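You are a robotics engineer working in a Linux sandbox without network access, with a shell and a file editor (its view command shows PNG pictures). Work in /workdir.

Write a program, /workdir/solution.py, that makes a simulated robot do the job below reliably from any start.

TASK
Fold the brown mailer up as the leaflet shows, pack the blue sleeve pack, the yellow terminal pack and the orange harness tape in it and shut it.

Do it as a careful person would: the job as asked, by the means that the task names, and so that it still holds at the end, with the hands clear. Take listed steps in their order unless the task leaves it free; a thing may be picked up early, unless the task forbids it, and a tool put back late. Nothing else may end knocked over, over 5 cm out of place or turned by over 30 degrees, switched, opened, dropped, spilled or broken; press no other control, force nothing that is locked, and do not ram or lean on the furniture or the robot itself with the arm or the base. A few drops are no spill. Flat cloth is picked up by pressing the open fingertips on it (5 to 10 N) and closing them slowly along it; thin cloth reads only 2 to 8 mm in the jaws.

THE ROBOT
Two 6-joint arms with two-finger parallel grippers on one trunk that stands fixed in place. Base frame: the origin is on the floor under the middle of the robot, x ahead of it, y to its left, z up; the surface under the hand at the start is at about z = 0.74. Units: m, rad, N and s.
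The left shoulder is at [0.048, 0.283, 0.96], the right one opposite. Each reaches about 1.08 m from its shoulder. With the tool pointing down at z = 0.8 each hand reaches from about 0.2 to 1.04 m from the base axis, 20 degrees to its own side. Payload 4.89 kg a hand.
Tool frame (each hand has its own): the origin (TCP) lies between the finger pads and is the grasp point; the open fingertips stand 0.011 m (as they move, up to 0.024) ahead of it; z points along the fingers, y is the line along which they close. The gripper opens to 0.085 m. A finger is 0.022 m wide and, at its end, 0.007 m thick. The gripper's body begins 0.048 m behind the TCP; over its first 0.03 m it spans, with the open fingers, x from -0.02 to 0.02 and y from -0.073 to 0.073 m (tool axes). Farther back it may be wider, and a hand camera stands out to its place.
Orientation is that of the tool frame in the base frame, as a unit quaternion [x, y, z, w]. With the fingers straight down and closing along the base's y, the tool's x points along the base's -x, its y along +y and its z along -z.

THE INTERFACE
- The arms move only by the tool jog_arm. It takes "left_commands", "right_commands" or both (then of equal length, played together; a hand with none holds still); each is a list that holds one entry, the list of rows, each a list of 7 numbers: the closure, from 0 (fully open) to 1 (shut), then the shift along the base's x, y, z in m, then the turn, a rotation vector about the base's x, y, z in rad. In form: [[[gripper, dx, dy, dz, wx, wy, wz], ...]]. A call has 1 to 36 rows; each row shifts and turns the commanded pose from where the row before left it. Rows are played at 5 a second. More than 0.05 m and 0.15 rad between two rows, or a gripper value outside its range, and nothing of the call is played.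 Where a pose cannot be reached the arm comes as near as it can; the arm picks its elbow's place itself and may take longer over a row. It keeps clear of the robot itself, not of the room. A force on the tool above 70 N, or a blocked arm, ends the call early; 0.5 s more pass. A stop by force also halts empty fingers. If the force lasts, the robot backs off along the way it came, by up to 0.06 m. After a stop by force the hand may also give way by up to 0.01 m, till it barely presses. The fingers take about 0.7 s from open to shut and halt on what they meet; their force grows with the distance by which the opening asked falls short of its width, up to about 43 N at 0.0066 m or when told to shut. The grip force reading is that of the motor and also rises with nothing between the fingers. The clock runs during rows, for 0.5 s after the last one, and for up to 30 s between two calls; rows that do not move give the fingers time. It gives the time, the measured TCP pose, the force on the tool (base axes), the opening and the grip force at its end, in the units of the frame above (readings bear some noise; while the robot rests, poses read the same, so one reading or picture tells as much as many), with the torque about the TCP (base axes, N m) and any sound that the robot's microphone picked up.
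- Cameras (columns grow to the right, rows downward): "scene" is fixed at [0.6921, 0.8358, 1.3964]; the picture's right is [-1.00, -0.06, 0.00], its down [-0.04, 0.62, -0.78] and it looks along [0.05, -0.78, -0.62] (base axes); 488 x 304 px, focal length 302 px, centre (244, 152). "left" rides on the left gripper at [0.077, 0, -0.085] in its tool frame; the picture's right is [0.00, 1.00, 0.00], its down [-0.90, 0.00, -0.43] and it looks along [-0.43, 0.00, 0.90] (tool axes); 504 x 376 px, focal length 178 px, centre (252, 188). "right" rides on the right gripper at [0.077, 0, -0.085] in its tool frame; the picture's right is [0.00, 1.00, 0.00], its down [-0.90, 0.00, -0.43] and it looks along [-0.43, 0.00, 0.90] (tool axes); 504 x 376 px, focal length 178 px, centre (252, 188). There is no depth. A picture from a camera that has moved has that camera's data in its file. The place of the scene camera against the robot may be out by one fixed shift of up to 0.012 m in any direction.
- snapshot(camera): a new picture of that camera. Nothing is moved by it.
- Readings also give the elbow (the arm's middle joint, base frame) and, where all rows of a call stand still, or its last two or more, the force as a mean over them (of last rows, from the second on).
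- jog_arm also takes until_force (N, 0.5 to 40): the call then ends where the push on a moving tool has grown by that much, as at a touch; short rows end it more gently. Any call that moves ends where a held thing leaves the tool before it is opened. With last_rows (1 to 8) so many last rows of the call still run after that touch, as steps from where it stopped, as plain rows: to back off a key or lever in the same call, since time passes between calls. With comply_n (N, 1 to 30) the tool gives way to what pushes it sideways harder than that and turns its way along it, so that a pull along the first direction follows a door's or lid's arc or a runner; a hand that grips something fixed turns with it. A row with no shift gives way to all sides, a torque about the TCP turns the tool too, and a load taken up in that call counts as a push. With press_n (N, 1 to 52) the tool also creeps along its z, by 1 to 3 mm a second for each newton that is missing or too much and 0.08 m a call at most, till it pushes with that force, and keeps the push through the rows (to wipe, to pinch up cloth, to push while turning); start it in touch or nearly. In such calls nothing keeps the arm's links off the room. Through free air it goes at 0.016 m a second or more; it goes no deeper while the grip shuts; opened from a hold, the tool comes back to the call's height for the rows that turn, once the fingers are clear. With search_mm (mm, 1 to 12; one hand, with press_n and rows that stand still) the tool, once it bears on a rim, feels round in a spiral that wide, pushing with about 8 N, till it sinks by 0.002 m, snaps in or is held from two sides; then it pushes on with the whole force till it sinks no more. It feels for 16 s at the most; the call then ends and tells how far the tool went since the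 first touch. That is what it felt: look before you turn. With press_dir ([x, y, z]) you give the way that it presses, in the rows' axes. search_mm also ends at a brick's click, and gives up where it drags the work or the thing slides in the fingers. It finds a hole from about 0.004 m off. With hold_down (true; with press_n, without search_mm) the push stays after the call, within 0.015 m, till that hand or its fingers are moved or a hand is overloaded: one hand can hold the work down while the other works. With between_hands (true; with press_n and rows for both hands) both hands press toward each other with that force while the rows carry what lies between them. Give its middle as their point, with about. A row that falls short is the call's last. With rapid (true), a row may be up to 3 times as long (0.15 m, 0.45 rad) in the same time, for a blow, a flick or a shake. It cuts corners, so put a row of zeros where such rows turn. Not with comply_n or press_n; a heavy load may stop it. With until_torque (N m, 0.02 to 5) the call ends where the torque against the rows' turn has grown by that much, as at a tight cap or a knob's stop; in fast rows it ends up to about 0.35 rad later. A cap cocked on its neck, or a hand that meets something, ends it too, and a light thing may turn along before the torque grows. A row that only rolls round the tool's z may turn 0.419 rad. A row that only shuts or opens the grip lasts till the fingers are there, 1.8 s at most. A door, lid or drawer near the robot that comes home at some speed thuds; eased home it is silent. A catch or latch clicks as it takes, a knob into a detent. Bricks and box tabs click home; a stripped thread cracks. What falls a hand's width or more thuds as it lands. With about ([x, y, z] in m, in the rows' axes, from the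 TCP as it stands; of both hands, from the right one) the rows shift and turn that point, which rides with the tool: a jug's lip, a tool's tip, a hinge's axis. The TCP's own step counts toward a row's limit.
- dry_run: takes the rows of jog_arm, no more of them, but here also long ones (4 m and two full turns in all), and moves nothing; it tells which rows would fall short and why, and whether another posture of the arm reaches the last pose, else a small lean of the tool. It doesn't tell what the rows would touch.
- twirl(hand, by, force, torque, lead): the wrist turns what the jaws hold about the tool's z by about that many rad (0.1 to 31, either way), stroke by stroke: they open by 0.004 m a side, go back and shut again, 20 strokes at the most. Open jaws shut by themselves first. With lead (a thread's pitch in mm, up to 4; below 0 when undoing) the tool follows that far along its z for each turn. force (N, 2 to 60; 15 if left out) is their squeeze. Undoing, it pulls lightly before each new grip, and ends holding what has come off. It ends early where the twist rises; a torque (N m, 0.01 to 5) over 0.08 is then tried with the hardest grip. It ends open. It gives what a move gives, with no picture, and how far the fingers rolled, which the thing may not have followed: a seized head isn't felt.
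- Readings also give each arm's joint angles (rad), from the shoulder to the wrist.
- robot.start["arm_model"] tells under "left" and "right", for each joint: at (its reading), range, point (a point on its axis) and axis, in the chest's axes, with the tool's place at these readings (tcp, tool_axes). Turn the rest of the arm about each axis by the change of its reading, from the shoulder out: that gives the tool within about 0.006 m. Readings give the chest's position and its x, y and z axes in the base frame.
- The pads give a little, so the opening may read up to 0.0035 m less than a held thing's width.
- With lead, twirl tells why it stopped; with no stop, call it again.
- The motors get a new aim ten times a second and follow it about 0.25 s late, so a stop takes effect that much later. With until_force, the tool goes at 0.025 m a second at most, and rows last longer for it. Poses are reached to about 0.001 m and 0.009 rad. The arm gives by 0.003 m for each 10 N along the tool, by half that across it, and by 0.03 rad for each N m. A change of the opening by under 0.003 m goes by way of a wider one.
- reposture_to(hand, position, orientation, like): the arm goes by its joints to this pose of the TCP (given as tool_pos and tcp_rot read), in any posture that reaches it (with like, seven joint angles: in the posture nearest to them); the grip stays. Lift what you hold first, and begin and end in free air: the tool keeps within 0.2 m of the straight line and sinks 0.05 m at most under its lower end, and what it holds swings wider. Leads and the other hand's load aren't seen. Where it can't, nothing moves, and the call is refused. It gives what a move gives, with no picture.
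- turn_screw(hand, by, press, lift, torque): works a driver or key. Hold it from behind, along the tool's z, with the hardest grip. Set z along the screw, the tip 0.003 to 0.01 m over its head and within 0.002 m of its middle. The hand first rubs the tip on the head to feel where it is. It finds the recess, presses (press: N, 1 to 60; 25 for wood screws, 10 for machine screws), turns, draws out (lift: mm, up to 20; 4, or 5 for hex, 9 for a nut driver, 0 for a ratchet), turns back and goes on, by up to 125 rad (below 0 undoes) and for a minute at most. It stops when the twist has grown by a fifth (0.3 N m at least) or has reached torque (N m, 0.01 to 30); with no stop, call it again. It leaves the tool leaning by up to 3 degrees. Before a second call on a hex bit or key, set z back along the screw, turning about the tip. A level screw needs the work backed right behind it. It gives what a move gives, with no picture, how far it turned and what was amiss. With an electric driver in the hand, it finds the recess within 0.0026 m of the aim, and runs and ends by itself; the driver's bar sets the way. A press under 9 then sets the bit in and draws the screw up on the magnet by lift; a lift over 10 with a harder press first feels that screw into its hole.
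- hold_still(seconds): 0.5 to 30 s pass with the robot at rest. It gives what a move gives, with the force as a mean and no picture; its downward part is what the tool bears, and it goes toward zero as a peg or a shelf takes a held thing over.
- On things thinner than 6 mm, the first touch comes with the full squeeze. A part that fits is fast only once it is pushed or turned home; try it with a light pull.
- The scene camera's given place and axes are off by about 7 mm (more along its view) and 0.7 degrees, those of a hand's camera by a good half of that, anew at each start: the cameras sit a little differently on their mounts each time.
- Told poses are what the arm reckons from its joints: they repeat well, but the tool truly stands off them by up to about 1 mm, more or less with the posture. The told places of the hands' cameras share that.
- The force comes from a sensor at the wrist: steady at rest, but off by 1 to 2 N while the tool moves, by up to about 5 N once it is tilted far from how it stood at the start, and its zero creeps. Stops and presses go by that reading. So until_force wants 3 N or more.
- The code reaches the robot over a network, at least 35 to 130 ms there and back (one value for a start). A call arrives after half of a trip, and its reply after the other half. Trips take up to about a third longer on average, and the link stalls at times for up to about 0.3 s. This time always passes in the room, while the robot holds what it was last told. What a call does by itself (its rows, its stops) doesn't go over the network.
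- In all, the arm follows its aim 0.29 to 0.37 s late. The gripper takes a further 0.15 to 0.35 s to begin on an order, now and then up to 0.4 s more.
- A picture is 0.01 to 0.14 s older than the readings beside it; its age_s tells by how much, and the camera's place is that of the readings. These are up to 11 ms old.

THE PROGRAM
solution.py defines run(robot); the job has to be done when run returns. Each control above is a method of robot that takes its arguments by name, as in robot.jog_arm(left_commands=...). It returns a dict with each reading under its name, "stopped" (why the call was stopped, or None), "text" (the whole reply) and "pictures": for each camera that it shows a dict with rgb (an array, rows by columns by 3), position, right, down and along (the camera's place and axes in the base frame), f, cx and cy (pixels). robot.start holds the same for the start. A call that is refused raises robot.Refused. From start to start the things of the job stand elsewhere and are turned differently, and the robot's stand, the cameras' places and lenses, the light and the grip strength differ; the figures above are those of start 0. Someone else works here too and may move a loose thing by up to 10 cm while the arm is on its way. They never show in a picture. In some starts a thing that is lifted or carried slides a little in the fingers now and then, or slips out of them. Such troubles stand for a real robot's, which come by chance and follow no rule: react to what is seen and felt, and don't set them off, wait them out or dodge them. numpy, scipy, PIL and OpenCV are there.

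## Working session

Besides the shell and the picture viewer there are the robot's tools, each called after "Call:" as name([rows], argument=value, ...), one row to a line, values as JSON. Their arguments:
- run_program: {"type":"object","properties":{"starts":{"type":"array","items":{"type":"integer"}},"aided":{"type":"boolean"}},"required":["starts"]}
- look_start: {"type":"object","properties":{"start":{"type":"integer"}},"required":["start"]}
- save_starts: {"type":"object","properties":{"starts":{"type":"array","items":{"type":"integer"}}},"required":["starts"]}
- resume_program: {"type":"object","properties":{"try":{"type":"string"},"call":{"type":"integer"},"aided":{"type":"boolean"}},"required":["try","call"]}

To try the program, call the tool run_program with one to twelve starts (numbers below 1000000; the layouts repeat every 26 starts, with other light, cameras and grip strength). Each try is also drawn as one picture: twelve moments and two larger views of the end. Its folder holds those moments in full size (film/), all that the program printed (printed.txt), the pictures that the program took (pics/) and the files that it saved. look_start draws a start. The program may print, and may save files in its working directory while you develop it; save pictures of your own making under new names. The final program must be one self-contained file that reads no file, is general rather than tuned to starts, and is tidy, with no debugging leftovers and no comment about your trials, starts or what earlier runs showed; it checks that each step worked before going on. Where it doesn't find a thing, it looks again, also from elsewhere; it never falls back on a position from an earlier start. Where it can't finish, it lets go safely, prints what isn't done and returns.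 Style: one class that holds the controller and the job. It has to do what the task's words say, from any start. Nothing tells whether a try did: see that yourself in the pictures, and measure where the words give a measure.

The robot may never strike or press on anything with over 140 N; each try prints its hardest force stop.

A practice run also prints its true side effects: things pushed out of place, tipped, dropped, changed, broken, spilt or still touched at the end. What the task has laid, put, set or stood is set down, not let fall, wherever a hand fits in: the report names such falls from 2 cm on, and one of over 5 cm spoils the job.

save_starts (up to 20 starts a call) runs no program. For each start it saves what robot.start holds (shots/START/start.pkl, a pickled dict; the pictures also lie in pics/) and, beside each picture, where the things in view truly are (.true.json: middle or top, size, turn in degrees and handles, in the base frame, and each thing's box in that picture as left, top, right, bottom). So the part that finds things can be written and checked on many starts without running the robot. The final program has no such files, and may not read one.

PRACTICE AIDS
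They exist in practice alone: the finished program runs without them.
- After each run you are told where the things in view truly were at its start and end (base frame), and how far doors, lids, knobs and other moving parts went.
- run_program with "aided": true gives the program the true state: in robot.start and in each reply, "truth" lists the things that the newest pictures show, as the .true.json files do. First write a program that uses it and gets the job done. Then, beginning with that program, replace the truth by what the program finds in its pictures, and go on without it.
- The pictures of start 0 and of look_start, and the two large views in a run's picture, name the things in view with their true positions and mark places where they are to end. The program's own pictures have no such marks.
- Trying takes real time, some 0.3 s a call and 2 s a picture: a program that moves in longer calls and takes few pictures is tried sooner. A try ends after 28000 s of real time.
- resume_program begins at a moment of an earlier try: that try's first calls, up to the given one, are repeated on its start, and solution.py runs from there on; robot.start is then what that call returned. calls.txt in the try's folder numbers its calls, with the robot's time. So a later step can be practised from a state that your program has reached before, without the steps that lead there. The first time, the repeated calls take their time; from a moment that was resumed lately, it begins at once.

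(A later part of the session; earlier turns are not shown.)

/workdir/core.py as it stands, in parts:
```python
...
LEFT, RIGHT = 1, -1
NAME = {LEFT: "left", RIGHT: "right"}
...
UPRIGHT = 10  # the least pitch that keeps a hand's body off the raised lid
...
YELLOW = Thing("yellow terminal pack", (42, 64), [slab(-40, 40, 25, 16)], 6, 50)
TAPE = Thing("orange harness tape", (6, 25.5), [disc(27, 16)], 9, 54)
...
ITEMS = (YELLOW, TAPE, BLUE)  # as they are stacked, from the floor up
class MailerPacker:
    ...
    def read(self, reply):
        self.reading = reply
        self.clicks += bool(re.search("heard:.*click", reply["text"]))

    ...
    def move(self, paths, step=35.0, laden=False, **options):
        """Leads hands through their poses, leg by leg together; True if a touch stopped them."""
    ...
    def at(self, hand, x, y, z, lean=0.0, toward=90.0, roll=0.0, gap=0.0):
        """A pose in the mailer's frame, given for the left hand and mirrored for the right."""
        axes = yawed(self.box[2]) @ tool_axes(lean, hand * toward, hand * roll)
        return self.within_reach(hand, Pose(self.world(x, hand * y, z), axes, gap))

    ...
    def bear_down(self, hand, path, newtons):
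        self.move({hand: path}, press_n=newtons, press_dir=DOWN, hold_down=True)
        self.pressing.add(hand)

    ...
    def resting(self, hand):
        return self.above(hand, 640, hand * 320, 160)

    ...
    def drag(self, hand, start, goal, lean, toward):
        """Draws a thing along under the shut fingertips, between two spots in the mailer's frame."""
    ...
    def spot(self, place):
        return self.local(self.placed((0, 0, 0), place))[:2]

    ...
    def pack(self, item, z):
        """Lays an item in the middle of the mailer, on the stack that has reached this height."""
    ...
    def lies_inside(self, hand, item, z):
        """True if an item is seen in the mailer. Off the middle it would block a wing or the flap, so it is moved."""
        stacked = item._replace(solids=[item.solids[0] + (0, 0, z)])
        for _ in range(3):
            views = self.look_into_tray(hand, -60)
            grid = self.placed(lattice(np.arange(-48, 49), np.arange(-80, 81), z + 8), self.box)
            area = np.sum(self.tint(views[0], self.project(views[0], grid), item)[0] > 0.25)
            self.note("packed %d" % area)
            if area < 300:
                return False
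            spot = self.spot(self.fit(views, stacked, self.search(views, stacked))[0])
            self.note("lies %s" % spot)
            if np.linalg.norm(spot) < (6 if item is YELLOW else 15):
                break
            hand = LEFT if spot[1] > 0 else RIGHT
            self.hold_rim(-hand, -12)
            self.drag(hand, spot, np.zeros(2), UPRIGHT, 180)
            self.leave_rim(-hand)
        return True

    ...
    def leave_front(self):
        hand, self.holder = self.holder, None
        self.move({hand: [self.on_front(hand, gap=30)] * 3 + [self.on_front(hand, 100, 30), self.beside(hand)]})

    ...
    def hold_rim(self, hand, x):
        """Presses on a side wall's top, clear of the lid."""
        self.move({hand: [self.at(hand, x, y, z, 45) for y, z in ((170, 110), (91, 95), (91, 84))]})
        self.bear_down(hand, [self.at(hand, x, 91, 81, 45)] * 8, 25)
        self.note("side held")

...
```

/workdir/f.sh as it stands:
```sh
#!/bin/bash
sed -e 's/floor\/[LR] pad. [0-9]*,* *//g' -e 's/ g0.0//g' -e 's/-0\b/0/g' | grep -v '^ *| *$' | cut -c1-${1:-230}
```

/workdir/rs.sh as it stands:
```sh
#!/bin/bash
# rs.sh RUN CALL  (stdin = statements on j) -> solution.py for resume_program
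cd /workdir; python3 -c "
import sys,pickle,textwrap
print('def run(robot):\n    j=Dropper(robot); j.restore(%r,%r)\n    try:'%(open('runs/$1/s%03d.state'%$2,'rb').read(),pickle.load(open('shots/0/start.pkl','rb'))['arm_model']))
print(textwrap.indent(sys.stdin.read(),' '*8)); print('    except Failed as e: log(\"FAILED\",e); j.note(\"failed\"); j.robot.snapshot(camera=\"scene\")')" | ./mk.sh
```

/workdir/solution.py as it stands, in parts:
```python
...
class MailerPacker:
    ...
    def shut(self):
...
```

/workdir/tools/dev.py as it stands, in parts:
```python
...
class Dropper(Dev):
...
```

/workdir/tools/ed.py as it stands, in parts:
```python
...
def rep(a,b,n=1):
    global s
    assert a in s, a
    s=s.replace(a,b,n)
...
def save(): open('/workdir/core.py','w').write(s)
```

```bash
cd /workdir && sed -n 860,1213p core.py
```

```text
        self.crease(b, on_wall, "back wall")
        self.move({b: [self.at(b, 90, 40, 70, 45, 50, -110), self.at(b, 120, 220, 110, 40, 80, -90)]}, step=20)
        self.note("back done")

    def on_front(self, hand, z=45.0, gap=0.0, x=-51.5, y=48.0):
        return self.at(hand, x, y + (z - 45) * 0.4, z, 22, 90, -90, gap)

    def beside(self, hand):
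        return self.at(hand, -50, 220, 150, 30, 90, -90)

    def take_front(self, hand):
        """Takes the front wall in one hand's jaws, from the other hand's."""
        other = -hand
        astride = [self.on_front(hand, z, 60, -58) for z in (100, 45)]
        self.move({hand: [self.beside(hand), *astride, self.on_front(hand, gap=10)]})
        if other in self.pressing:
            self.unhold(other)
            self.move({other: [self.beside(other)]})
        self.pinch(hand, self.on_front(hand), 1)
        if self.holder:
            self.leave_front()
        self.holder = hand
        self.note("front taken")

    def leave_front(self):
        hand, self.holder = self.holder, None
        self.move({hand: [self.on_front(hand, gap=30)] * 3 + [self.on_front(hand, 100, 30), self.beside(hand)]})

    def push_home(self):
        """Slides the mailer by its front wall till all of its floor is on the table."""
        self.box = np.array([max(660, self.box[0] + 40), 0, self.edge[2] - 180])
        self.move({self.holder: [self.on_front(self.holder)]}, step=15)
        self.note("carried")

    def fold_ears(self, b):
        """Sweeps a fingertip round the crease of each ear on one side, till the ear lies on its wall."""
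        def round_crease(angle, radius):
            y, x = swung(angle, radius, np.interp(angle, (140, 170), (12, 9)))
            return 53 - x, 90 + y

        def back(angle, radius=33.0, z=28.0):
            lean = np.interp(angle, (20, 80, 140), (52, 38, 22))
            toward = np.interp(angle, (-10, 60, 140), (70, 135, 165))
            return self.at(b, *round_crease(angle, radius), z, lean, toward, toward - 180)

        def front(angle, z=40.0):
            x, y = round_crease(angle, 33)
            return self.at(b, 3 - x, y, z, 15)

        across = [back(150), back(130, z=40), back(130, z=85), front(60, 90), front(-30, 90), front(-30)]
        away = [front(150), front(130, 50), front(130, 85), self.at(b, -30, 160, 100, 30, 90, -30)]
        for _ in range(2):
            self.move({b: [self.at(b, 0, 240, 90, 40, 90, -90), back(-30, 110, 50), back(-30)]})
            self.move({b: [back(angle) for angle in range(-20, 181, 10)] + [back(180)] * 4}, step=8)
            self.note("back ear")
            self.move({b: across}, step=20)
            self.move({b: [front(angle) for angle in range(-20, 171, 10)] + [front(170)] * 4}, step=8)
            self.note("front ear")
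            self.move({b: away}, step=20)
            views = self.look_at_side(b)
            if all(self.shows(views, BLANK, (x, x), (105 * b, 125 * b), 50) < 0.5 for x in (-53, 53)):
                return
        raise Failed("an ear on the %s still stands out" % NAME[b])

    def look_at_side(self, hand):
        self.move({hand: [self.at(hand, 0, 130, 150, roll=-90)]})
        views = self.look([hand])
        self.move({hand: [self.beside(hand)]})
        return views

    def square_back_wall(self, b):
        """Pushes the back wall upright again; its crease gives as the ears are folded."""
        def back(x, y):
            return self.at(b, x, y, 50, 45, 45, -110)

        round_strip = [self.at(b, 0, 290, 90, 45, 90, -50), self.at(b, 110, 270, 90, 45, 70, -90)]
        self.move({b: round_strip + [back(110, 180), back(105, 60), back(85, 30)]})
        self.move({b: [back(58, 30)] * 4}, step=6)
        self.note("back squared")
        self.move({b: [back(105, 60), back(110, 180), self.at(b, 100, 280, 80, 40, 80, -60)]})
        self.note("squared")

    def straddle(self, hand, y, z, lean=50.0, gap=0.0, x=-14.0):
        """A hand at a side strip with its inner finger's tip at y, z."""
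        return self.at(hand, x, y + gap / 2 * cos(lean), z - gap / 2 * sin(lean), lean, 90, 0, gap)

    def raise_side(self, b):
        """Tips the mailer up to get a finger under a side strip, and creases the outer wall."""
        def under(angle):
            return self.straddle(b, 102 + 120 * cos(angle), 120 * sin(angle), x=-30)

        a = -b
        down = self.aim[a]
        tipped = self.pitched(down, 17, 51.5, 0)
        for _ in range(2):
            self.move({b: [self.straddle(b, 280, 70, x=-30), self.straddle(b, 262, 12, x=-30)], a: [down, tipped]})
            self.note("tipped")
            self.move({b: [self.straddle(b, 230, 12, x=-30), under(10), under(15)], a: [tipped, tipped, down]}, step=12)
            self.note("under")
            self.move({b: [under(angle) for angle in range(20, 101, 10)]}, step=15)
            self.note("side up")
            self.move({b: [under(angle) for angle in range(90, 19, -10)] + [self.straddle(b, 270, 40)]}, step=25)
            if self.shows(self.look([b]), BLANK, (-42, -30), (205 * b, 230 * b), 0) < 0.5:
                return
        raise Failed("the %s side strip has not come up" % NAME[b])

    def fold_strip_over(self, b):
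        """Stands a side strip up with the inner finger and bends its end over the ears."""
        def rise(angle):
            """The jaws open late, since an open fingertip curls if the strip's end catches on its back."""
            y, z = swung(angle, 120, 9)
            lean, gap = np.interp(angle, (60, 90), (50, 35)), np.interp(angle, (60, 85), (0, 54))
            return self.straddle(b, 93 + y, z, lean, gap)

        def over(angle):
            y, z = 50 * cos(angle) + 9 * sin(angle), 50 * sin(angle) - 3 * cos(angle)
            return self.straddle(b, 93 + y, 73 + z, 35 - (angle - 90) / 9, 54)

        for _ in range(3):
            self.move({b: [self.straddle(b, 280, 50), self.straddle(b, 260, 14)]})
            self.settle()
            self.move({b: [rise(angle) for angle in range(15, 91, 5)]}, step=14)
            self.note("risen")
            if not self.move({b: [over(angle) for angle in range(100, 181, 10)]}, step=10, until_force=20):
                self.note("over")
                return
            self.move({b: [self.straddle(b, 170, 190, 35, 54), self.straddle(b, 280, 130)]}, step=15)
        raise Failed("the %s side strip does not fold over" % NAME[b])

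    def roll_side(self, b):
        """Rolls a side strip down into the mailer, with the outer finger's tip against the outer wall."""
        def backed(y, z, lean, gap):
            return self.at(b, -14, y - gap / 2 * cos(lean), z + gap / 2 * sin(lean), lean, gap=gap)

        self.raise_side(b)
        self.square_back_wall(b)
        self.fold_strip_over(b)
        self.clicks = 0
        down = (96, 50, 12, 50), (96, 44, 0, 44), (96, 36, 0, 36), (96, 26, 2, 32), (95.5, 20, 1, 28)
        closing = (95, 20, 2, 24), (95, 21, 3, 20), (95, 22, 3, 16), (95, 23, 2, 13)
        self.move({b: [backed(*stop) for stop in down]}, step=4)
        self.note("down")
        self.move({b: [backed(*stop) for stop in closing]}, step=2)
        self.seat_tab(b)

    def seat_tab(self, b):
        """Squeezes the rolled wall, so that its tab lies over the slot, and pushes it down till it clicks."""
        def wall(z, gap, y=89.8):
            return self.at(b, -14, y, z, gap=gap)

        for gap in (7, 8, 5, 8.5, 6):
            self.move({b: [wall(23, gap)] * 6}, step=2)
            self.note("squeezed")
            self.move({b: [wall(18, gap)] * 3}, step=1.5)
            self.note("seated")
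            self.move({b: [wall(20, 18)] * 3 + [wall(88, 18), wall(88, 0, 88), wall(88, 0, 88), wall(80, 0, 88)]})
            self.move({b: [self.aim[b]] * 14}, press_n=13)
            self.note("pressed")
            self.unhold(b)
            if self.clicks:
                self.move({b: [self.at(b, -60, 150, 130, 15), self.resting(b)]})
                self.note("rolled")
                return
            self.move({b: [wall(100, 30, 82), wall(80, 30, 82), wall(23, 30, 81), wall(23, 13, 88.5)]}, step=6)
        raise Failed("the %s tab did not click home" % NAME[b])

    def fold_sides(self):
        self.take_front(LEFT)
        self.push_home()
        self.fold_ears(RIGHT)
        self.take_front(RIGHT)
        self.fold_ears(LEFT)
        self.roll_side(LEFT)
        self.take_front(LEFT)
        self.roll_side(RIGHT)
        self.leave_front()
        self.move({hand: [self.resting(hand)] for hand in NAME})

    # ---------------------------------------------------------------- shutting

    def fold_flap(self, b):
        """Starts the flap's crease in the jaws, since the lid's would give first, then presses it over."""
        def jaws(angle, reach=33.0, gap=0.0):
            upright = self.at(b, 50, 25 + (reach - 33) * 0.45, 172 + reach, 25, 90, -90, gap)
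            return self.pitched(upright, -angle, 50, 172)

        def on_flap(angle, reach=46.0):
            z, x = swung(angle, reach, np.interp(angle, (30, 90, 120), (10, 2, 4)))
            pose, lean = self.at(b, 50 - x, 25, 172 + z, 10), np.interp(angle, (20, 90, 150), (15, -5, -42))
            return self.within_reach(b, self.pitched(pose, lean, 50 - x, 172 + z))

        stops = (0, 200, 260, 40), (58, 48, 257, 75), (58, 25, 207, 75)
        self.move({b: [self.at(b, x, y, z, 25, 90, -90, gap) for x, y, z, gap in stops]})
        self.pinch(b, jaws(0), 1)
        self.note("flap pinched")
        self.move({b: [jaws(angle) for angle in range(5, 76, 5)]})
        self.note("flap bent")
        self.move({b: [jaws(55), jaws(40)] + [jaws(30, gap=30)] * 2 + [jaws(30, 90, 30), on_flap(5, 85), on_flap(5)]})
        way_in = [on_flap(angle, np.interp(angle, (30, 90, 130), (50, 40, 46))) for angle in range(20, 121, 10)]
        way_out = [on_flap(angle) for angle in range(100, 19, -20)] + [on_flap(20, 75)]
        self.press_over(b, way_in + [on_flap(120)] * 2, way_out, "flap", step=20)
        self.move({b: [self.at(b, 20, 200, 240, 25, 90, -60)]})
        self.note("flap done")

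    def fold_wing(self, b):
        def sweep(angle, radius=42.0):
            y, x = swung(angle, radius, np.interp(angle, (90, 170, 180), (13, 7, 3)))
            toward = np.interp(angle, (0, 90, 150), (70, 120, 160))
            return self.at(b, 51.5 - x, 82 + y, 115, np.interp(angle, (0, 120), (45, 60)), toward, toward - 180)

        for _ in range(2):
            self.move({b: [self.at(b, 40, 230, 150, 40, 80, -100), sweep(-25, 100), sweep(-25)]})
            self.move({b: [sweep(angle) for angle in range(-15, 181, 10)] + [sweep(180)] * 4}, step=8)
            self.note("wing pressed")
            self.move({b: [sweep(angle) for angle in range(160, 59, -20)] + [sweep(30, 130)]}, step=15)
            if self.shows(self.look_at_side(b), BLANK, (53, 57), (112 * b, 128 * b), 128) < 0.5:
                return
        raise Failed("the %s wing still stands out" % NAME[b])

    def on_side(self, hand, back=0.0, gap=0.0):
        return self.at(hand, -8 - back * sin(45), 89.8, 61 + back * cos(45), 45, 180, 0, gap)

    def take_side(self, hand):
        """Takes a side wall in the jaws, with the hand leant clear of the flap and the wings."""
        ready = self.at(hand, -70, 150, 110, 45, 170, -10, 30)
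        self.move({hand: [ready, self.on_side(hand, 50, 30), self.on_side(hand, 0, 30)]})
        self.pinch(hand, self.on_side(hand), 3)
        self.bear_down(hand, [self.on_side(hand)] * 6, 12)
        self.note("side taken")

    def leave_side(self, hand):
        eased = self.shifted(hand, z=3)
        self.move({hand: [eased] + [eased._replace(gap=22.0)] * 3 + [self.on_side(hand, 60, 22)]})
        self.pressing.discard(hand)
        self.move({hand: [self.at(hand, -70, 190, 120, 45, 150, -30)]})

    def hold_rim(self, hand, x):
        """Presses on a side wall's top, clear of the lid."""
        self.move({hand: [self.at(hand, x, y, z, 45) for y, z in ((170, 110), (91, 95), (91, 84))]})
        self.bear_down(hand, [self.at(hand, x, 91, 81, 45)] * 8, 25)
        self.note("side held")

    def leave_rim(self, hand):
        self.unhold(hand)
        self.move({hand: [self.shifted(hand, z=40), self.resting(hand)]})

    def feel_front(self, b):
        """Touches the foot of the front wall, since the flap must pass just behind that wall."""
        above = self.at_front(b, -100, 110, 60)
        self.move({b: [above, self.at_front(b, -85, 20, 0), self.at_front(b, -72, 14, 0)]})
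        if not self.move({b: [self.at_front(b, -48, 14, 0)]}, step=1.5, until_force=4.5):
            raise Failed("the front wall was not felt")
        self.note("front felt")
        self.box = np.array([*self.world(self.local(self.measured(b).tip)[0] + 61.5, 0, 0)[:2], self.box[2]])
        self.move({b: [self.at_front(b, -85, 20, 0), above, self.beside(b)]})

    def shut_lid(self, b):
        """Leads the lid down with a finger behind it and one on the flap, till the flap is well inside."""
        def astride(rear, z, gap):
            return self.at(b, rear - gap / 2, 0, z, 10, 90, -90, gap)

        def cage(lid, gap=46.0):
            ridge = np.array([51.5 - 99.6 * sin(lid), 72.3 + 99.6 * cos(lid)])
            slope = np.interp(lid, (0, 40, 55, 70), (64, 22, 5, 5))
            depth = (gap - 1.5 / cos(lid) - 1.5 / cos(slope)) / (sin(lid) / cos(lid) + sin(slope) / cos(slope))
            return astride(ridge[0] + (depth * sin(lid) + 1.5) / cos(lid), ridge[1] - depth, gap)

        self.move({b: [self.at(b, 30, 220, 240, 30, 90, -90), astride(118, 240, 58), astride(118, 210, 58)]})
        stops = (90, 202, 58), (84, 185, 58), (82, 163, 58), (53, 162, 46)
        self.move({b: [astride(*stop) for stop in stops] + [cage(0)] * 6}, step=6)
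        for angles in ((5, 10, 15, 20), (25, 30, 35, 40), (45, 50, 55), (60, 65, 70)):
            self.move({b: [cage(angle) for angle in angles]}, step=5)
            self.note("caged %d" % angles[-1])
            if self.force(b)[2] > 22:
                raise Failed("the lid does not go down")
        self.move({b: [astride(0, 88, OPEN), astride(-5, 80, OPEN), astride(-15, 77, OPEN)]}, step=3)
        self.note("lid down")
        self.move({b: [astride(-25, 77, OPEN)] * 15}, press_n=12, press_dir=DOWN)
        self.note("lid pressed")
        if self.local(self.measured(b).tip)[2] > 75:
            raise Failed("the flap has not gone in")
        self.unhold(b)

    def square_front_wall(self, b):
        """Pushes the front wall upright again; the flap leans it outward as it goes in."""
        self.move({b: [self.at_front(b, -100, 110, 0), self.at_front(b, -85, 55, 0)]})
        self.move({b: [self.at_front(b, -60, 55, 0)] * 3}, step=4)
        self.note("front squared")
        self.move({b: [self.at_front(b, -90, 55, 0), self.at_front(b, -100, 110, 60), self.beside(b)]})

    def is_shut(self, hand):
        """Looks across the mailer from one side: no card may show above its rim."""
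        self.move({hand: [self.at(hand, -130, 220, 150, 30, 90, -90)]})
        return self.shows(self.look([hand]), BLANK, (-45, 10), (-80 * hand, -80 * hand), 84) < 0.1

    def shut(self):
        self.look_into_tray(LEFT)
        self.take_side(LEFT)
        self.fold_flap(RIGHT)
        self.fold_wing(RIGHT)
        self.take_side(RIGHT)
        self.leave_side(LEFT)
        self.fold_wing(LEFT)
        self.leave_side(RIGHT)
        self.hold_rim(RIGHT, 0)
        self.feel_front(LEFT)
        self.shut_lid(LEFT)
        self.square_front_wall(LEFT)
        self.leave_rim(RIGHT)
        if not self.is_shut(LEFT):
            raise Failed("the lid does not stay down")
        self.move({LEFT: [self.resting(LEFT)]})
        self.note("shut")

    # ---------------------------------------------------------------- the job

    def let_go(self):
        """Sets down what is carried, opens the jaws and draws both hands back along their fingers."""
        for hand in NAME:
            try:
                self.settle()
                self.resync(hand)
                if self.measured(hand).gap > max(self.aim[hand].gap + 3, 35):
                    height = self.aim[hand].tip[2] - self.table_z
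                    self.move({hand: [self.shifted(hand, z=3 - height)]}, step=4, until_force=4)
                opened = self.aim[hand]._replace(gap=min(self.measured(hand).gap + 10, OPEN))
                self.move({hand: [opened] * 4 + [opened._replace(tip=opened.tip - 100 * opened.axes[:, 2])]}, step=10)
            except (Failed, self.robot.Refused) as trouble:
                print("The %s hand could not be drawn back: %s" % (NAME[hand], trouble))

    def work(self):
        packing = [("pack the " + item.name, partial(self.pack, item, 3 + 16 * n)) for n, item in enumerate(ITEMS)]
        steps = [("find the blank and the contents", self.survey),
                 ("lay the blank ready", self.place_blank),
                 ("lift the lid off the table", self.lift_lid),
                 ("raise the front wall", self.raise_front_wall),
                 ("raise the back wall", self.raise_back_wall),
                 ("fold the ears in and roll the sides over them", self.fold_sides),
                 *packing,
                 ("shut the mailer", self.shut)]
        while steps:
            try:
                steps[0][1]()
            except (Failed, self.robot.Refused) as trouble:
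                self.note("failed %s" % trouble)
                self.let_go()
                print("Stopped: %s. Not done: %s." % (trouble, "; ".join(name for name, _ in steps)))
                return
            del steps[0]
        print("The mailer is folded, packed and shut.")


def run(robot):
    MailerPacker(robot).work()
```

```bash
cd /workdir && ls runs/042_start73 | tail -12; tail -5 runs/042_start73/calls.txt; head -3 runs/042_start73/calls.txt; tail -5 runs/042_start73/log.txt | cut -c1-200; ls tools; cat mk.sh; cat sum.sh
```

```text
s174.state
s175.state
s181.state
s184.state
s187.state
s192.state
s195.state
s196.state
s197.state
s202.state
s203.state
solution.py
332 785.1 s jog_arm
333 787.5 s jog_arm
334 788.7 s hold_still
335 788.9 s snapshot
336 793.5 s jog_arm
1 4.1 s jog_arm
2 5.3 s hold_still
3 5.5 s snapshot
       b(-6,3,27 -90deg t0) y(5,42,11 -6deg t0) o(1,-9,11 20deg t0)
[202] relocated 1.11: L(-33,-59,150 g0.0 F0,-0,1) R(-59,-274,160 g0.0 F1,0,1) bw=89 fw=89 lwt=86 rfe=89 riw=90 row=90 rwt=90 | d 0.6,0.1,0.0 
[203] packed 1366: L(-37,365,160 g0.0 F0,-1,0) R(-59,-273,160 g0.0 F1,-0,0) fw=89 lfe=90 lwt=86 rfe=89 riw=90 row=90 rwt=90 | d 0.8,0.0,-0.1 
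       b(-3,3,27 -90deg t0) y(8,43,11 -6deg t0) o(3,-9,11 20deg t0)
[203] lies [-8.2 -0.9]: L(-37,365,160 g0.0 F0,-1,0) R(-59,-273,160 g0.0 F1,-0,0) fw=89 lfe=90 lwt=86 rfe=89 riw=90 row=90 rwt=90 | d 0.8,0.0,-0.1 
base.py
dev.py
ed.py
loc.py
mock.py
mont.py
off.py
rect.py
#!/bin/bash
# mk.sh  (stdin = run function)
cd /workdir; cat core.py tools/dev.py - > solution.py; python3 -c "import ast;ast.parse(open('solution.py').read())"
#!/bin/bash
# sum.sh RUNNUMBER: one line per start
for r in runs/$1_start*; do echo "$r: $(grep -E 'failed|\] shut:' $r/log.txt | tail -1 | cut -c1-90) | presses $(grep -c '\] pressed' $r/log.txt) grips $(grep -c '\] gripped' $r/log.txt) hovers $(grep -c '\] hover' $r/log.txt) slides $(grep -c '\] slid' $r/log.txt) surveys $(grep -c '\] surveyed' $r/log.txt) off $(grep -c '!!' $r/log.txt)"; done
```

```bash
cd /workdir && cat tools/dev*.py | head -150
```

```text
import pickle, builtins
np.set_printoptions(precision=1, suppress=True, linewidth=200)
LOCAL = DRY = False
def log(*a):
    if LOCAL: builtins.print(*a)
    else:
        with open('log.txt', 'a') as f: builtins.print(*a, file=f)
PIV = {'': ('centre', 0, 0), ' left outer wall': ('pivot', 0, 93.2), ' right outer wall': ('pivot', 0, -93.2), ' front wall': ('pivot', -51.5, 0), ' back wall': ('pivot', 51.5, 0)}
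def things(r):
    t = r.get('truth') or []
    return {a['name']: a for a in (t['things'] if isinstance(t, dict) else t)}
def truebox(r):
    T = things(r); A = []; B = []
    if 'brown mailer' not in T: return None
    for n, (k, x, y) in PIV.items():
        if 'brown mailer' + n in T: A.append(complex(x, y)); B.append(1000 * complex(*T['brown mailer' + n][k][:2]))
    A = np.array(A); B = np.array(B); r = np.sum((B - B.mean()) * np.conj(A - A.mean())) + 4000 * np.exp(1j * np.radians(T['brown mailer']['yaw'] + 90)); r /= abs(r); c = B.mean() - r * A.mean()
    return np.array([c.real, c.imag, np.degrees(np.angle(r))])
class Spy:
    def __init__(s, r): s.r = r; s.n = 0; s.start = r.start; s.Refused = r.Refused; s.last = r.start; s.read = r.start
    def __getattr__(s, k):
        def call(**kw):
            if DRY and k == 'jog_arm':
                s.n += 1; log('   dry', s.r.dry_run(**{a: b for a, b in kw.items() if 'commands' in a})['text'][:600])
            s.n += 1; r = getattr(s.r, k)(**kw); s.last = r
            if 'chest axes' in r['text']:
                s.read = r
                extra = [l for l in r['text'].split('\n') if l.strip() and not l.startswith(('left_', 'right_', 'chest', 't:', 'left joints', 'right joints'))]
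                if extra: log('   >> %d' % s.n, ' | '.join(extra).replace("the force on the tool changed by as much as was asked; the commanded pose now lies on the row's line, as far along as the tool got", 'touch')[:300])
            for key in r:
                if key not in s.start and not key.startswith(('left', 'right', 'taken', 'truth', 'stopped', 'heard')): log('   >> %d' % s.n, key, r[key])
            if k == 'snapshot':
                pickle.dump((r['pictures'][kw['camera']], {a: b for a, b in s.read.items() if a not in ('pictures', 'truth')}, r.get('truth')), open('p%03d_%s.pkl' % (s.n, kw['camera']), 'wb'))
            return r
        return call
class Dev(MailerPacker):
    snaps = {}; fine = ()
    def __init__(s, robot):
        s.raw = robot
        if 'left_tool_pos' not in robot.start: robot.start.update(robot.hold_still(seconds=0.5))
        super().__init__(Spy(robot))
    def note(s, what):
        if not LOCAL:
            pickle.dump({k: ({h: tuple(p) for h, p in v.items()} if k == 'aim' else v) for k, v in s.__dict__.items() if k not in ('robot', 'raw', 'reading', 'last_fit', 'snaps')}, open('s%03d.state' % s.robot.n, 'wb'))
            for c in s.snaps.get(what, ()): s.robot.snapshot(camera=c)
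        T = things(s.robot.last); m = T.get('brown mailer'); tb = truebox(s.robot.last)
        ab = lambda n: ''.join(w[0] for w in n.split()[2:])
        f = lambda v: ','.join('%.0f' % x for x in v)
        log(f'[{s.robot.n}] {what}:', *[f'{NAME[h][0].upper()}({f(s.local(s.measured(h).tip))} g{s.measured(h).gap:.1f} F{f(s.force(h))})' for h in NAME],
            ' '.join(f"{ab(n)}={t['now']:.{1 if ab(n) in s.fine else 0}f}" for n, t in sorted(T.items()) if abs(t.get('now', 0)) > 1.5), '| d', '%.1f,%.1f,%.1f' % (*(tb - s.box)[:2], wrapped(tb[2] - s.box[2])) if m else '', 't%d' % m['tilt'] if m and m['tilt'] else '')
        if what.split()[0] in ('hover', 'gripped', 'low', 'down', 'let', 'packed', 'shut', 'failed', 'held', 'drag', 'dropped'):
            log('      ', *[f"{n[0]}({f(s.local(1000 * np.array(t['centre'])))} {wrapped(2 * (t['yaw'] - s.box[2])) / 2:.0f}deg t{t['tilt']})" for n, t in T.items() if 'pack' in n or 'tape' in n])
        if LOCAL: log(s.raw.report()); s.raw.shot(what)
    def move(s, paths, *a, **k):
        r = None
        try: r = super().move(paths, *a, **k)
        finally:
          for h in paths:
            m = s.measured(h); e = tcp(m) - tcp(paths[h][-1]); w = np.degrees(Rotation.from_matrix(m.axes @ paths[h][-1].axes.T).magnitude())
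            if (np.linalg.norm(e) > 9 or w > 3) and not r and 'press_n' not in k and h not in s.pressing: log(f'   !! {s.robot.n} {NAME[h]} off', e, '%.1f deg' % w, s.force(h), np.degrees(s.reading[NAME[h] + '_joint angles']).round())
        return r
    def restore(s, blob, model):
        s.__dict__.update(pickle.loads(blob)); s.aim = {h: Pose(*p) for h, p in s.aim.items()}; s.robot.start = dict(s.robot.start, arm_model=model)
        s.reading = s.robot.hold_still(seconds=0.5); s.robot.start['chest position'] = s.reading['chest position']
class Aided(Dev):
    def relocate(s, *a, **k):
        s.box = truebox(s.robot.last)
    def look(s, *a): return None
    def shows(s, *a): return 0
class Dropper(Dev):
    drops = {}
    def bring(s, hand, item, path, **k):
        y = s.drops.pop(item.name[0], None) if len(path) == 3 else None
        if y is None: return super().bring(hand, item, path, **k)
        p = s.between(path[0], path[1], 1 - y / 170)
        if super().bring(hand, item, [path[0], p], **k):
            s.move({hand: [p._replace(gap=item.width + 10.0)] * 5}); s.robot.snapshot(camera=NAME[hand]); s.note('dropped %d' % y)
        return False
```

```bash
cd /workdir && ./rs.sh 042_start73 203 <<'E'
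j.shut()
E
tail -3 solution.py | cut -c1-200
```

```text
        j.shut()

    except Failed as e: log("FAILED",e); j.note("failed"); j.robot.snapshot(camera="scene")
```

Call:
resume_program(try="042_start73", call=336, aided=true)

```text
start 73: the program ran to its end; ended at 941 s after 53 calls; force stops 0; side effects: kit box lid is still touched; kit box right side is still touched; kit box right roll is still touched; kit tape was dropped, not set down; blue sleeve pack was let fall 3 cm into its place; orange harness tape was let fall 8 cm into its place; picture: runs/043_start73/film.png
truly, at the start (base frame, m): brown mailer middle [0.717, -0.024, 0.741], turned -84.0 degrees; blue sleeve pack middle [0.796, 0.4, 0.748], turned 132.0 degrees; brown mailer inside top [0.721, -0.023, 0.743], turned -84.0 degrees; yellow terminal pack middle [0.835, -0.436, 0.748], turned -148.0 degrees; orange harness tape middle [0.88, -0.278, 0.748], turned 21.0 degrees; brown mailer left front ear middle [0.62, 0.079, 0.741], turned to -0.0 degrees (shut 90.0, open 0.0); brown mailer left inner wall middle [0.694, 0.181, 0.741], turned to -0.0 degrees (shut 90.0, open 0.0); brown mailer left wall top middle [0.699, 0.143, 0.741], turned to -0.0 degrees (shut 90.0, open 0.0); brown mailer left outer wall middle [0.703, 0.104, 0.741], turned to -0.0 degrees (shut 90.0, open 0.0); brown mailer front wall middle [0.631, -0.034, 0.741], turned to -0.0 degrees (shut 90.0, open 0.0); brown mailer left back ear middle [0.79, 0.098, 0.741], turned to 0.0 degrees (shut 90.0, open 0.0)
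truly, at the end (base frame, m): brown mailer middle [0.687, -0.039, 0.741], turned -84.0 degrees; blue sleeve pack middle [0.675, 0.107, 0.748], turned 93.0 degrees; yellow terminal pack middle [0.69, 0.019, 0.751], turned -177.0 degrees; orange harness tape middle [0.684, -0.072, 0.751], turned 19.0 degrees; brown mailer right wall top middle [0.696, -0.128, 0.813], turned to 88.3 degrees (shut 90.0, open 0.0); brown mailer tuck flap middle [0.638, -0.043, 0.796], turned to 97.6 degrees (shut 90.0, open 0.0); brown mailer right lid wing middle [0.693, -0.121, 0.795], turned to 89.1 degrees (shut 90.0, open 0.0); brown mailer right outer wall middle [0.696, -0.132, 0.777], turned to 90.0 degrees (shut 90.0, open 0.0); brown mailer right inner wall middle [0.695, -0.124, 0.778], turned to 91.1 degrees (shut 90.0, open 0.0); brown mailer front wall middle [0.634, -0.044, 0.777], turned to 86.3 degrees (shut 90.0, open 0.0); brown mailer lid middle [0.688, -0.039, 0.82], turned to 79.7 degrees (shut 90.0, open 0.0); brown mailer right front ear middle [0.665, -0.131, 0.777], turned to 89.9 degrees (shut 90.0, open 0.0); brown mailer left lid wing middle [0.677, 0.043, 0.795], turned to 89.0 degrees (shut 90.0, open 0.0); brown mailer left wall top middle [0.678, 0.051, 0.813], turned to 86.7 degrees (shut 90.0, open 0.0); brown mailer left outer wall middle [0.678, 0.054, 0.777], turned to 89.6 degrees (shut 90.0, open 0.0); brown mailer back wall middle [0.738, -0.034, 0.777], turned to 91.1 degrees (shut 90.0, open 0.0)
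truly, parts that move: brown mailer left front ear turns from 90 (shut) to 0 (open) degrees: -0 at the start, -0 to -0 on the way, -0 at the end; brown mailer left inner wall turns from 90 (shut) to 0 (open) degrees: -0 at the start, -0 to 93.6 on the way, 92.7 at the end; brown mailer left wall top turns from 90 (shut) to 0 (open) degrees: -0 at the start, -0 to 92.4 on the way, 86.7 at the end; brown mailer left outer wall turns from 90 (shut) to 0 (open) degrees: -0 at the start, -0 to 90 on the way, 89.6 at the end; brown mailer front wall turns from 90 (shut) to 0 (open) degrees: -0 at the start, -0 to 89.9 on the way, 86.3 at the end; brown mailer left back ear turns from 90 (shut) to 0 (open) degrees: 0 at the start, 0 to 89.4 on the way, 89.4 at the end; brown mailer back wall turns from 90 (shut) to 0 (open) degrees: 90.7 at the start, 83.2 to 91.1 on the way, 91.1 at the end; brown mailer left lid wing turns from 90 (shut) to 0 (open) degrees: 1.3 at the start, 1.2 to 161.9 on the way, 89 at the end
```

```bash
cd /workdir && cat runs/043_start73/log.txt | ./f.sh 220; cat runs/043_start73/printed.txt
```

```text
[4] relocated 0.83: L(-35,67,150 F0,0,0) R(-61,-277,151 F1,-1,0) bw=90 fw=90 liw=93 low=90 lwt=87 riw=90 rwt=90 | d 0.2,1.3,0.2 
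[8] side taken: L(-8,89,61 g9.5 F-3,1,13) R(-61,-277,151 F2,0,0) bw=90 fw=90 liw=94 low=90 lwt=87 riw=90 row=90 rwt=90 | d 1.3,0.4,0.2 
[10] flap pinched: L(-8,89,61 g9.5 F-2,0,13) R(50,-25,205 g3.2 F1,2,5) bw=90 fw=90 liw=94 low=90 lwt=87 l=2 riw=90 rwt=90 tf=-2 | d 1.2,0.5,0.1 
[11] flap bent: L(-7,89,61 g9.5 F-1,-1,12) R(17,-26,181 g2.8 F0,3,8) bw=89 fw=90 liw=93 low=90 lwt=88 l=4 riw=90 rwt=90 tf=72 | d 1.9,0.5,0.0 
[13] flap pressed: L(-7,89,61 g9.5 F0,-1,12) R(8,-25,157 F1,2,9) bw=90 fw=90 liw=93 low=90 lwt=88 l=10 riw=90 rwt=90 tf=109 | d 1.9,0.5,0.0 
[15] flap done: L(-7,89,61 g9.5 F0,0,12) R(20,-201,241 F0,1,2) bw=90 fw=90 liw=93 low=90 lwt=88 riw=90 rwt=90 tf=56 | d 1.9,0.5,0.0 
[17] wing pressed: L(-7,89,61 g9.5 F-2,0,13) R(48,-41,116 F1,4,5) fw=89 liw=92 low=90 lwt=88 l=-3 riw=90 rlw=160 row=90 rwt=89 tf=56 | d 1.2,-1.3,0.5 
[22] shows (53, 57) (-112, -128) 128: 0.00 of 1.00: L(-7,89,61 g9.5 F-1,0,12) R(-49,-220,150 F0,1,2) bw=83 fw=89 liw=92 low=90 lwt=88 riw=90 rlw=87 rwt=89 tf=56 | d 1.3,-1.2,0.4 
[25] side taken: L(-7,89,61 g9.5 F0,0,13) R(-7,-91,61 g9.5 F3,-1,11) bw=83 fw=89 liw=92 low=90 lwt=88 rbe=90 riw=91 rlw=87 row=90 rwt=89 | d 1.3,-1.0,0.3 
[30] wing pressed: L(49,40,115 F-2,0,1) R(-7,-90,60 g9.5 F2,3,11) fw=89 liw=92 llw=162 lwt=87 l=-3 rbe=90 riw=91 rlw=87 row=90 rwt=89 tf=56 | d 0.8,0.4,0.1 
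[35] shows (53, 57) (112, 128) 128: 0.00 of 1.00: L(-49,220,150 F0,0,2) R(-7,-90,60 g9.5 F1,2,13) bw=83 fw=89 liw=92 llw=88 lwt=87 rbe=90 riw=91 rlw=87 row=90 rwt=89 tf=56 | d 0.8,0.1,0.2 
[40] side held: L(-50,220,150 F1,0,2) R(0,-91,74 F-6,1,25) bw=83 fw=89 llw=88 low=90 lwt=87 rbe=89 riw=91 rlw=87 row=90 rwt=88 tf=56 | d 0.9,0.2,0.1 
   >> 42 stopped in row 13 (left hand): touch
[42] front felt: L(-60,0,15 F-1,0,0) R(1,-92,73 F-3,0,24) bw=83 fw=89 lbe=89 liw=92 low=90 lwt=87 rbe=90 riw=91 rlw=87 row=90 rwt=88 | d 2.3,0.2,0.3 
[47] caged 20: L(8,0,137 g48.3 F2,0,6) R(-1,-91,73 F-1,0,26) bw=91 fw=89 liw=93 llw=88 lwt=87 l=16 rbe=90 riw=91 rlw=87 row=90 rwt=88 tf=115 | d 0.7,0.3,0.3 
[48] caged 40: L(-5,0,119 g48.6 F0,-1,8) R(-1,-91,73 F-1,0,26) bw=91 fw=89 liw=93 llw=88 lwt=87 l=34 rbe=90 riw=91 rlw=89 row=90 rwt=88 tf=114 | d 0.7,0.3,0.3 
[49] caged 55: L(-11,0,108 g48.6 F-1,1,10) R(-1,-91,73 F-1,0,25) bw=91 fw=89 liw=93 llw=88 lwt=87 l=48 rbe=90 riw=91 rlw=89 row=90 rwt=88 tf=114 | d 0.7,0.3,0.3 
[50] caged 70: L(-20,0,95 g48.3 F4,0,5) R(-1,-91,73 F-2,-1,26) bw=91 fw=88 liw=93 llw=89 lwt=87 l=65 rbe=90 riw=91 rlw=89 row=90 rwt=88 tf=106 | d 0.3,0.5,0.0 
[51] lid down: L(-54,0,84 g85.0 F9,1,11) R(-1,-91,73 F-1,0,26) bw=91 fw=86 liw=93 llw=89 lwt=87 l=80 rbe=90 riw=91 rlw=89 row=90 rwt=88 tf=98 | d 0.0,0.5,0.1 
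[52] lid pressed: L(-64,1,84 g85.0 F6,2,13) R(-2,-91,73 F-3,2,26) fw=86 liw=93 llw=89 low=90 lwt=87 l=80 rbe=90 riw=91 rlw=89 row=90 rwt=88 tf=98 | d -6.3,1.5,3.5 
FAILED the flap has not gone in
[52] failed: L(-64,1,84 g85.0 F6,2,13) R(-2,-91,73 F-3,2,26) fw=86 liw=93 llw=89 low=90 lwt=87 l=80 rbe=90 riw=91 rlw=89 row=90 rwt=88 tf=98 | d -6.3,1.5,3.5 
       b(-13,148,8 -89deg t0) y(-1,60,11 1deg t0) o(-11,-31,11 17deg t0)
```

View /workdir/runs/043_start73/film.png

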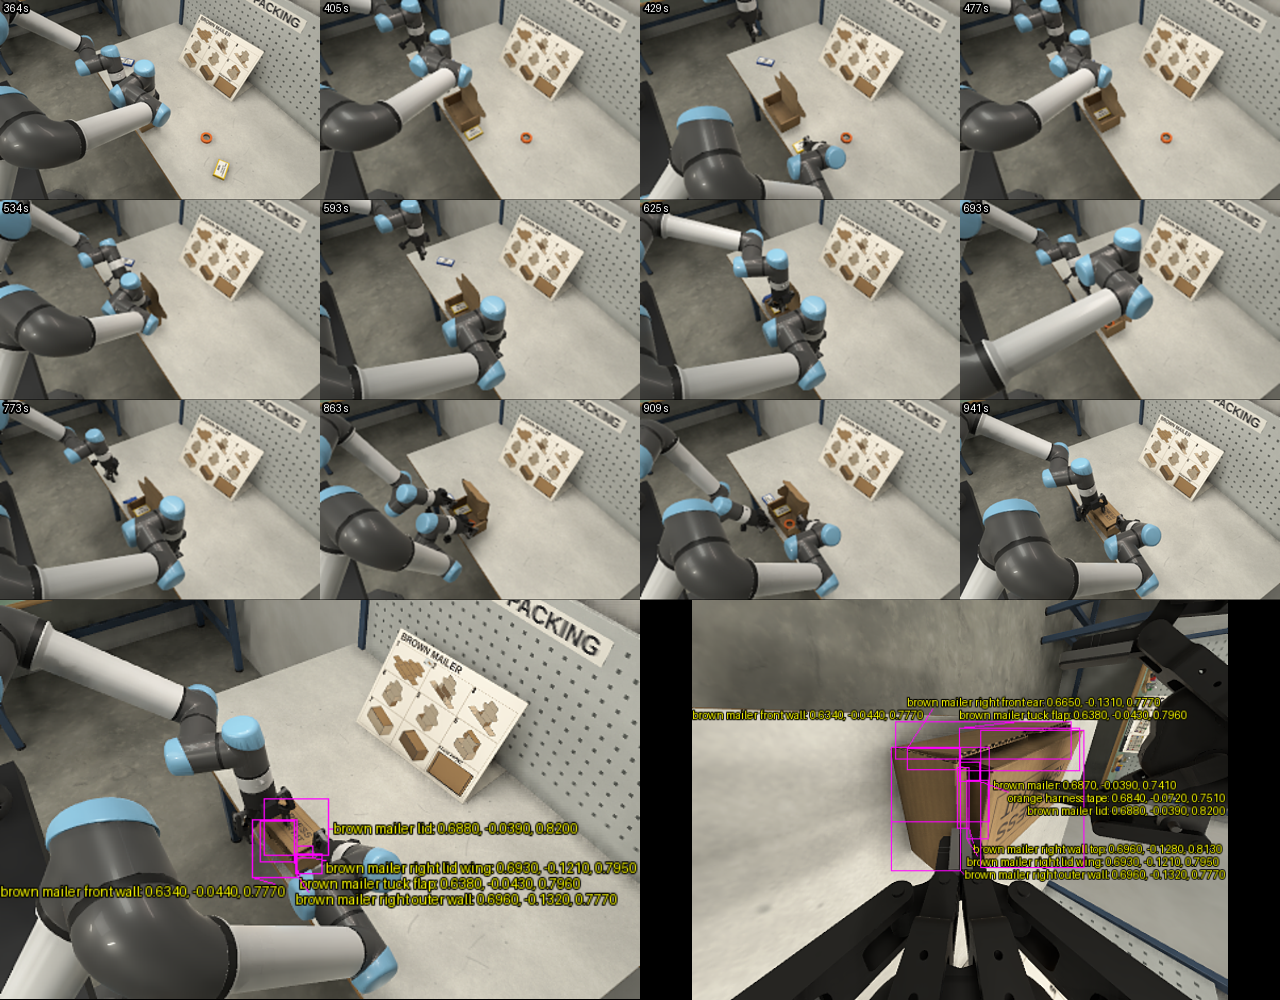

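```bash
cd /workdir && grep -h "side held" runs/0[23]*/log.txt runs/04*/log.txt | ./f.sh 400 | sed -e 's/ [a-z]*=[-0-9.]*//g' | tail -50
```

```text
[23] side held: L(-2,202,116 F0,-2,0) R(0,-91,72 F-3,-3,26) | d 0.9,0.1,0.1 
[268] side held: L(-3,200,116 F0,0,0) R(0,-91,74 F-4,1,24) | d 2.1,0.2,0.2 
[282] side held: L(-2,201,116 F1,-1,1) R(1,-91,73 F-4,-3,24) | d 0.5,0.4,0.4 
[230] side held: L(-2,201,116 F-1,2,3) R(0,-91,72 F-6,-3,25) | d 2.2,7.4,2.2 t1
[281] side held: L(-50,219,150 F-1,1,1) R(0,-91,73 F-3,-1,24) | d 2.4,0.4,0.2 
[257] side held: L(-51,220,150 F1,0,1) R(0,-92,73 F-3,0,24) | d 0.2,0.4,0.5 
[272] side held: L(-50,220,150 F0,1,-1) R(0,-91,73 F-8,0,26) | d 1.3,0.6,0.3 
[269] side held: L(-50,220,150 F0,1,0) R(0,-92,73 F-2,-1,24) | d 1.6,0.6,0.3 
[254] side held: L(-50,221,150 F-1,0,0) R(0,-91,73 F-3,0,24) | d 2.6,0.3,0.0 
[259] side held: L(-50,220,150 F0,-1,1) R(1,-91,72 F-4,-2,23) | d 4.2,1.4,0.3 
[293] side held: L(-50,220,150 F0,0,1) R(0,-91,74 F-3,-2,23) | d 0.9,0.5,0.3 
[271] side held: L(-50,220,150 F-1,2,0) R(1,-92,73 F-6,-1,25) | d 0.5,0.8,0.2 
[258] side held: L(-50,220,151 F-1,2,0) R(1,-91,73 F-8,-2,25) | d 0.5,1.1,0.0 
[259] side held: L(-50,219,151 F0,0,0) R(0,-91,73 F-4,1,23) | d 1.3,1.0,0.1 
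[278] side held: L(-50,220,150 F2,0,-1) R(0,-91,73 F-6,-2,26) | d 3.4,0.2,0.1 
[287] side held: L(-50,220,150 F2,-2,0) R(0,-91,73 F-5,-5,21) | d 3.9,0.1,0.1 
[301] side held: L(-49,221,150 F-1,1,0) R(1,-91,73 F-2,-1,26) | d 2.0,0.5,0.6 
[285] side held: L(-50,220,151 F1,-1,2) R(0,-92,73 F-4,-2,24) | d 3.0,0.2,0.1 
[271] side held: L(-50,220,151 F0,-1,1) R(0,-91,73 F-4,0,25) | d 0.3,0.7,0.1 
[284] side held: L(-50,220,150 F-1,1,2) R(0,-92,73 F-6,2,24) | d 2.7,0.5,0.1 
[277] side held: L(-50,220,150 F-1,-1,3) R(0,-92,73 F-2,0,23) | d 2.6,0.4,0.2 
[272] side held: L(-51,220,150 F-1,1,0) R(0,-91,74 F-5,-2,24) | d 3.0,0.4,0.3 
[284] side held: L(-50,220,151 F-1,-1,1) R(0,-93,71 F-4,0,22) | d 3.3,0.5,0.1 
[239] side held: L(-50,220,150 F1,1,2) R(0,-91,73 F-4,0,22) | d 1.4,0.7,0.0 
[270] side held: L(-51,220,150 F-1,1,0) R(1,-91,72 F-6,0,26) | d 2.5,1.1,0.2 
[245] side held: L(-50,220,151 F-2,1,-2) R(0,-91,73 F-4,1,24) | d -1.1,0.8,0.2 
[239] side held: L(-50,220,151 F1,0,0) R(0,-91,73 F-5,-2,25) | d 1.7,0.1,0.1 
[264] side held: L(-50,220,151 F1,0,-1) R(0,-91,75 F-2,2,24) | d 2.6,0.7,0.0 
[292] side held: L(-50,220,150 F0,-1,-1) R(0,-92,73 F-6,0,24) | d 3.0,0.5,0.3 
[80] side held: L(-12,91,55 F1,1,4) R(-47,-322,159 F1,-1,1) | d -1.4,-6.6,0.5 
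[93] side held: L(-12,91,53 F2,1,3) R(-48,-314,160 F1,0,1) | d 0.8,-6.8,0.8 
[40] side held: L(-50,220,150 F1,0,2) R(0,-91,74 F-6,1,25) | d 0.9,0.2,0.1 
```

```bash
cd /workdir && cat tools/ed.py && python3 - <<'P'
exec(open('tools/ed.py').read())
rep('''            if np.linalg.norm(spot) < (6 if item is YELLOW else 15):
                break
            hand = LEFT if spot[1] > 0 else RIGHT
            self.hold_rim(-hand, -12)
            self.drag(hand, spot, np.zeros(2), UPRIGHT, 180)
''','''            goal = np.array([0, np.clip(spot[1], -25, 25) * (item is TAPE)])
            if np.linalg.norm(spot - goal) < (6 if item is YELLOW else 15):
                break
            hand = LEFT if spot[1] > 0 else RIGHT
            self.hold_rim(-hand, -12, 87)
            self.drag(hand, spot, goal, UPRIGHT, 180)
''')
rep('''    def hold_rim(self, hand, x):
        """Presses on a side wall's top, clear of the lid."""
        self.move({hand: [self.at(hand, x, y, z, 45) for y, z in ((170, 110), (91, 95), (91, 84))]})
        self.bear_down(hand, [self.at(hand, x, 91, 81, 45)] * 8, 25)
''','''    def hold_rim(self, hand, x, y):
        """Presses on a side wall's top, clear of the lid."""
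        self.move({hand: [self.at(hand, x, *stop, 45) for stop in ((170, 110), (y, 95), (y, 84))]})
        self.bear_down(hand, [self.at(hand, x, y, 81, 45)] * 8, 25)
''')
rep("self.hold_rim(RIGHT, 0)","self.hold_rim(RIGHT, 0, 91)")
save()
P
./rs.sh 036_start73 133 <<'E'
j.leave_front(); j.move({h:[j.resting(h)] for h in NAME})
Dropper.drops=dict(y=45,o=50,b=22)
for n,item in enumerate(ITEMS): j.pack(item,3+16*n)
j.shut()
E
grep -n "hold_rim" core.py
```

```text
import atexit
s=open('/workdir/core.py').read()
def rep(a,b,n=1):
    global s
    assert a in s, a
    s=s.replace(a,b,n)
def between(a,b,new):
    global s
    i=s.index(a); k=s.index(b,i) if b else len(s); s=s[:i]+new+s[k:]
def save(): open('/workdir/core.py','w').write(s)
726:            self.hold_rim(-hand, -12, 87)
1097:    def hold_rim(self, hand, x, y):
1165:        self.hold_rim(RIGHT, 0, 91)
```

Call:
resume_program(try="036_start73", call=133, aided=true)

```text
start 73: the program ran to its end; ended at 848 s after 195 calls; force stops 0; side effects: kit sleeves was dropped, not set down; kit tape was dropped, not set down; blue sleeve pack was let fall 6 cm into its place; orange harness tape was let fall 8 cm into its place; picture: runs/044_start73/film.png
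truly, at the start (base frame, m): brown mailer middle [0.717, -0.024, 0.741], turned -84.0 degrees; blue sleeve pack middle [0.796, 0.4, 0.748], turned 132.0 degrees; brown mailer inside top [0.721, -0.023, 0.743], turned -84.0 degrees; yellow terminal pack middle [0.835, -0.436, 0.748], turned -148.0 degrees; orange harness tape middle [0.88, -0.278, 0.748], turned 21.0 degrees; brown mailer left front ear middle [0.62, 0.079, 0.741], turned to -0.0 degrees (shut 90.0, open 0.0); brown mailer left inner wall middle [0.694, 0.181, 0.741], turned to -0.0 degrees (shut 90.0, open 0.0); brown mailer left wall top middle [0.699, 0.143, 0.741], turned to -0.0 degrees (shut 90.0, open 0.0); brown mailer left outer wall middle [0.703, 0.104, 0.741], turned to -0.0 degrees (shut 90.0, open 0.0); brown mailer front wall middle [0.631, -0.034, 0.741], turned to -0.0 degrees (shut 90.0, open 0.0); brown mailer left back ear middle [0.79, 0.098, 0.741], turned to 0.0 degrees (shut 90.0, open 0.0)
truly, at the end (base frame, m): brown mailer left wall top middle [0.691, 0.093, 0.812], turned to 92.6 degrees (shut 90.0, open 0.0); brown mailer right wall top middle [0.693, -0.088, 0.813], turned to 88.6 degrees (shut 90.0, open 0.0); brown mailer left outer wall middle [0.691, 0.096, 0.777], turned to 89.6 degrees (shut 90.0, open 0.0); brown mailer right outer wall middle [0.693, -0.091, 0.777], turned to 89.6 degrees (shut 90.0, open 0.0); brown mailer right inner wall middle [0.693, -0.084, 0.778], turned to 90.8 degrees (shut 90.0, open 0.0); brown mailer right lid wing middle [0.695, -0.08, 0.784], turned to 89.2 degrees (shut 90.0, open 0.0); brown mailer lid middle [0.692, 0.003, 0.81], turned to 91.5 degrees (shut 90.0, open 0.0); brown mailer front wall middle [0.64, 0.002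, 0.777], turned to 88.9 degrees (shut 90.0, open 0.0); brown mailer back wall middle [0.743, 0.003, 0.777], turned to 91.1 degrees (shut 90.0, open 0.0)
truly, parts that move: brown mailer left front ear turns from 90 (shut) to 0 (open) degrees: -0 at the start, -0 to 89.6 on the way, 89.5 at the end; brown mailer left inner wall turns from 90 (shut) to 0 (open) degrees: -0 at the start, -0 to 87 on the way, 86.9 at the end; brown mailer left wall top turns from 90 (shut) to 0 (open) degrees: -0 at the start, -0 to 94.9 on the way, 92.6 at the end; brown mailer left outer wall turns from 90 (shut) to 0 (open) degrees: -0 at the start, -0 to 89.9 on the way, 89.6 at the end; brown mailer front wall turns from 90 (shut) to 0 (open) degrees: -0 at the start, -0 to 89.9 on the way, 88.9 at the end; brown mailer left back ear turns from 90 (shut) to 0 (open) degrees: 0 at the start, 0 to 0 on the way, 0 at the end; brown mailer back wall turns from 90 (shut) to 0 (open) degrees: 90.7 at the start, 84.2 to 91.1 on the way, 91.1 at the end; brown mailer left lid wing turns from 90 (shut) to 0 (open) degrees: 1.3 at the start, 1.1 to 164.4 on the way, 89.2 at the end
```

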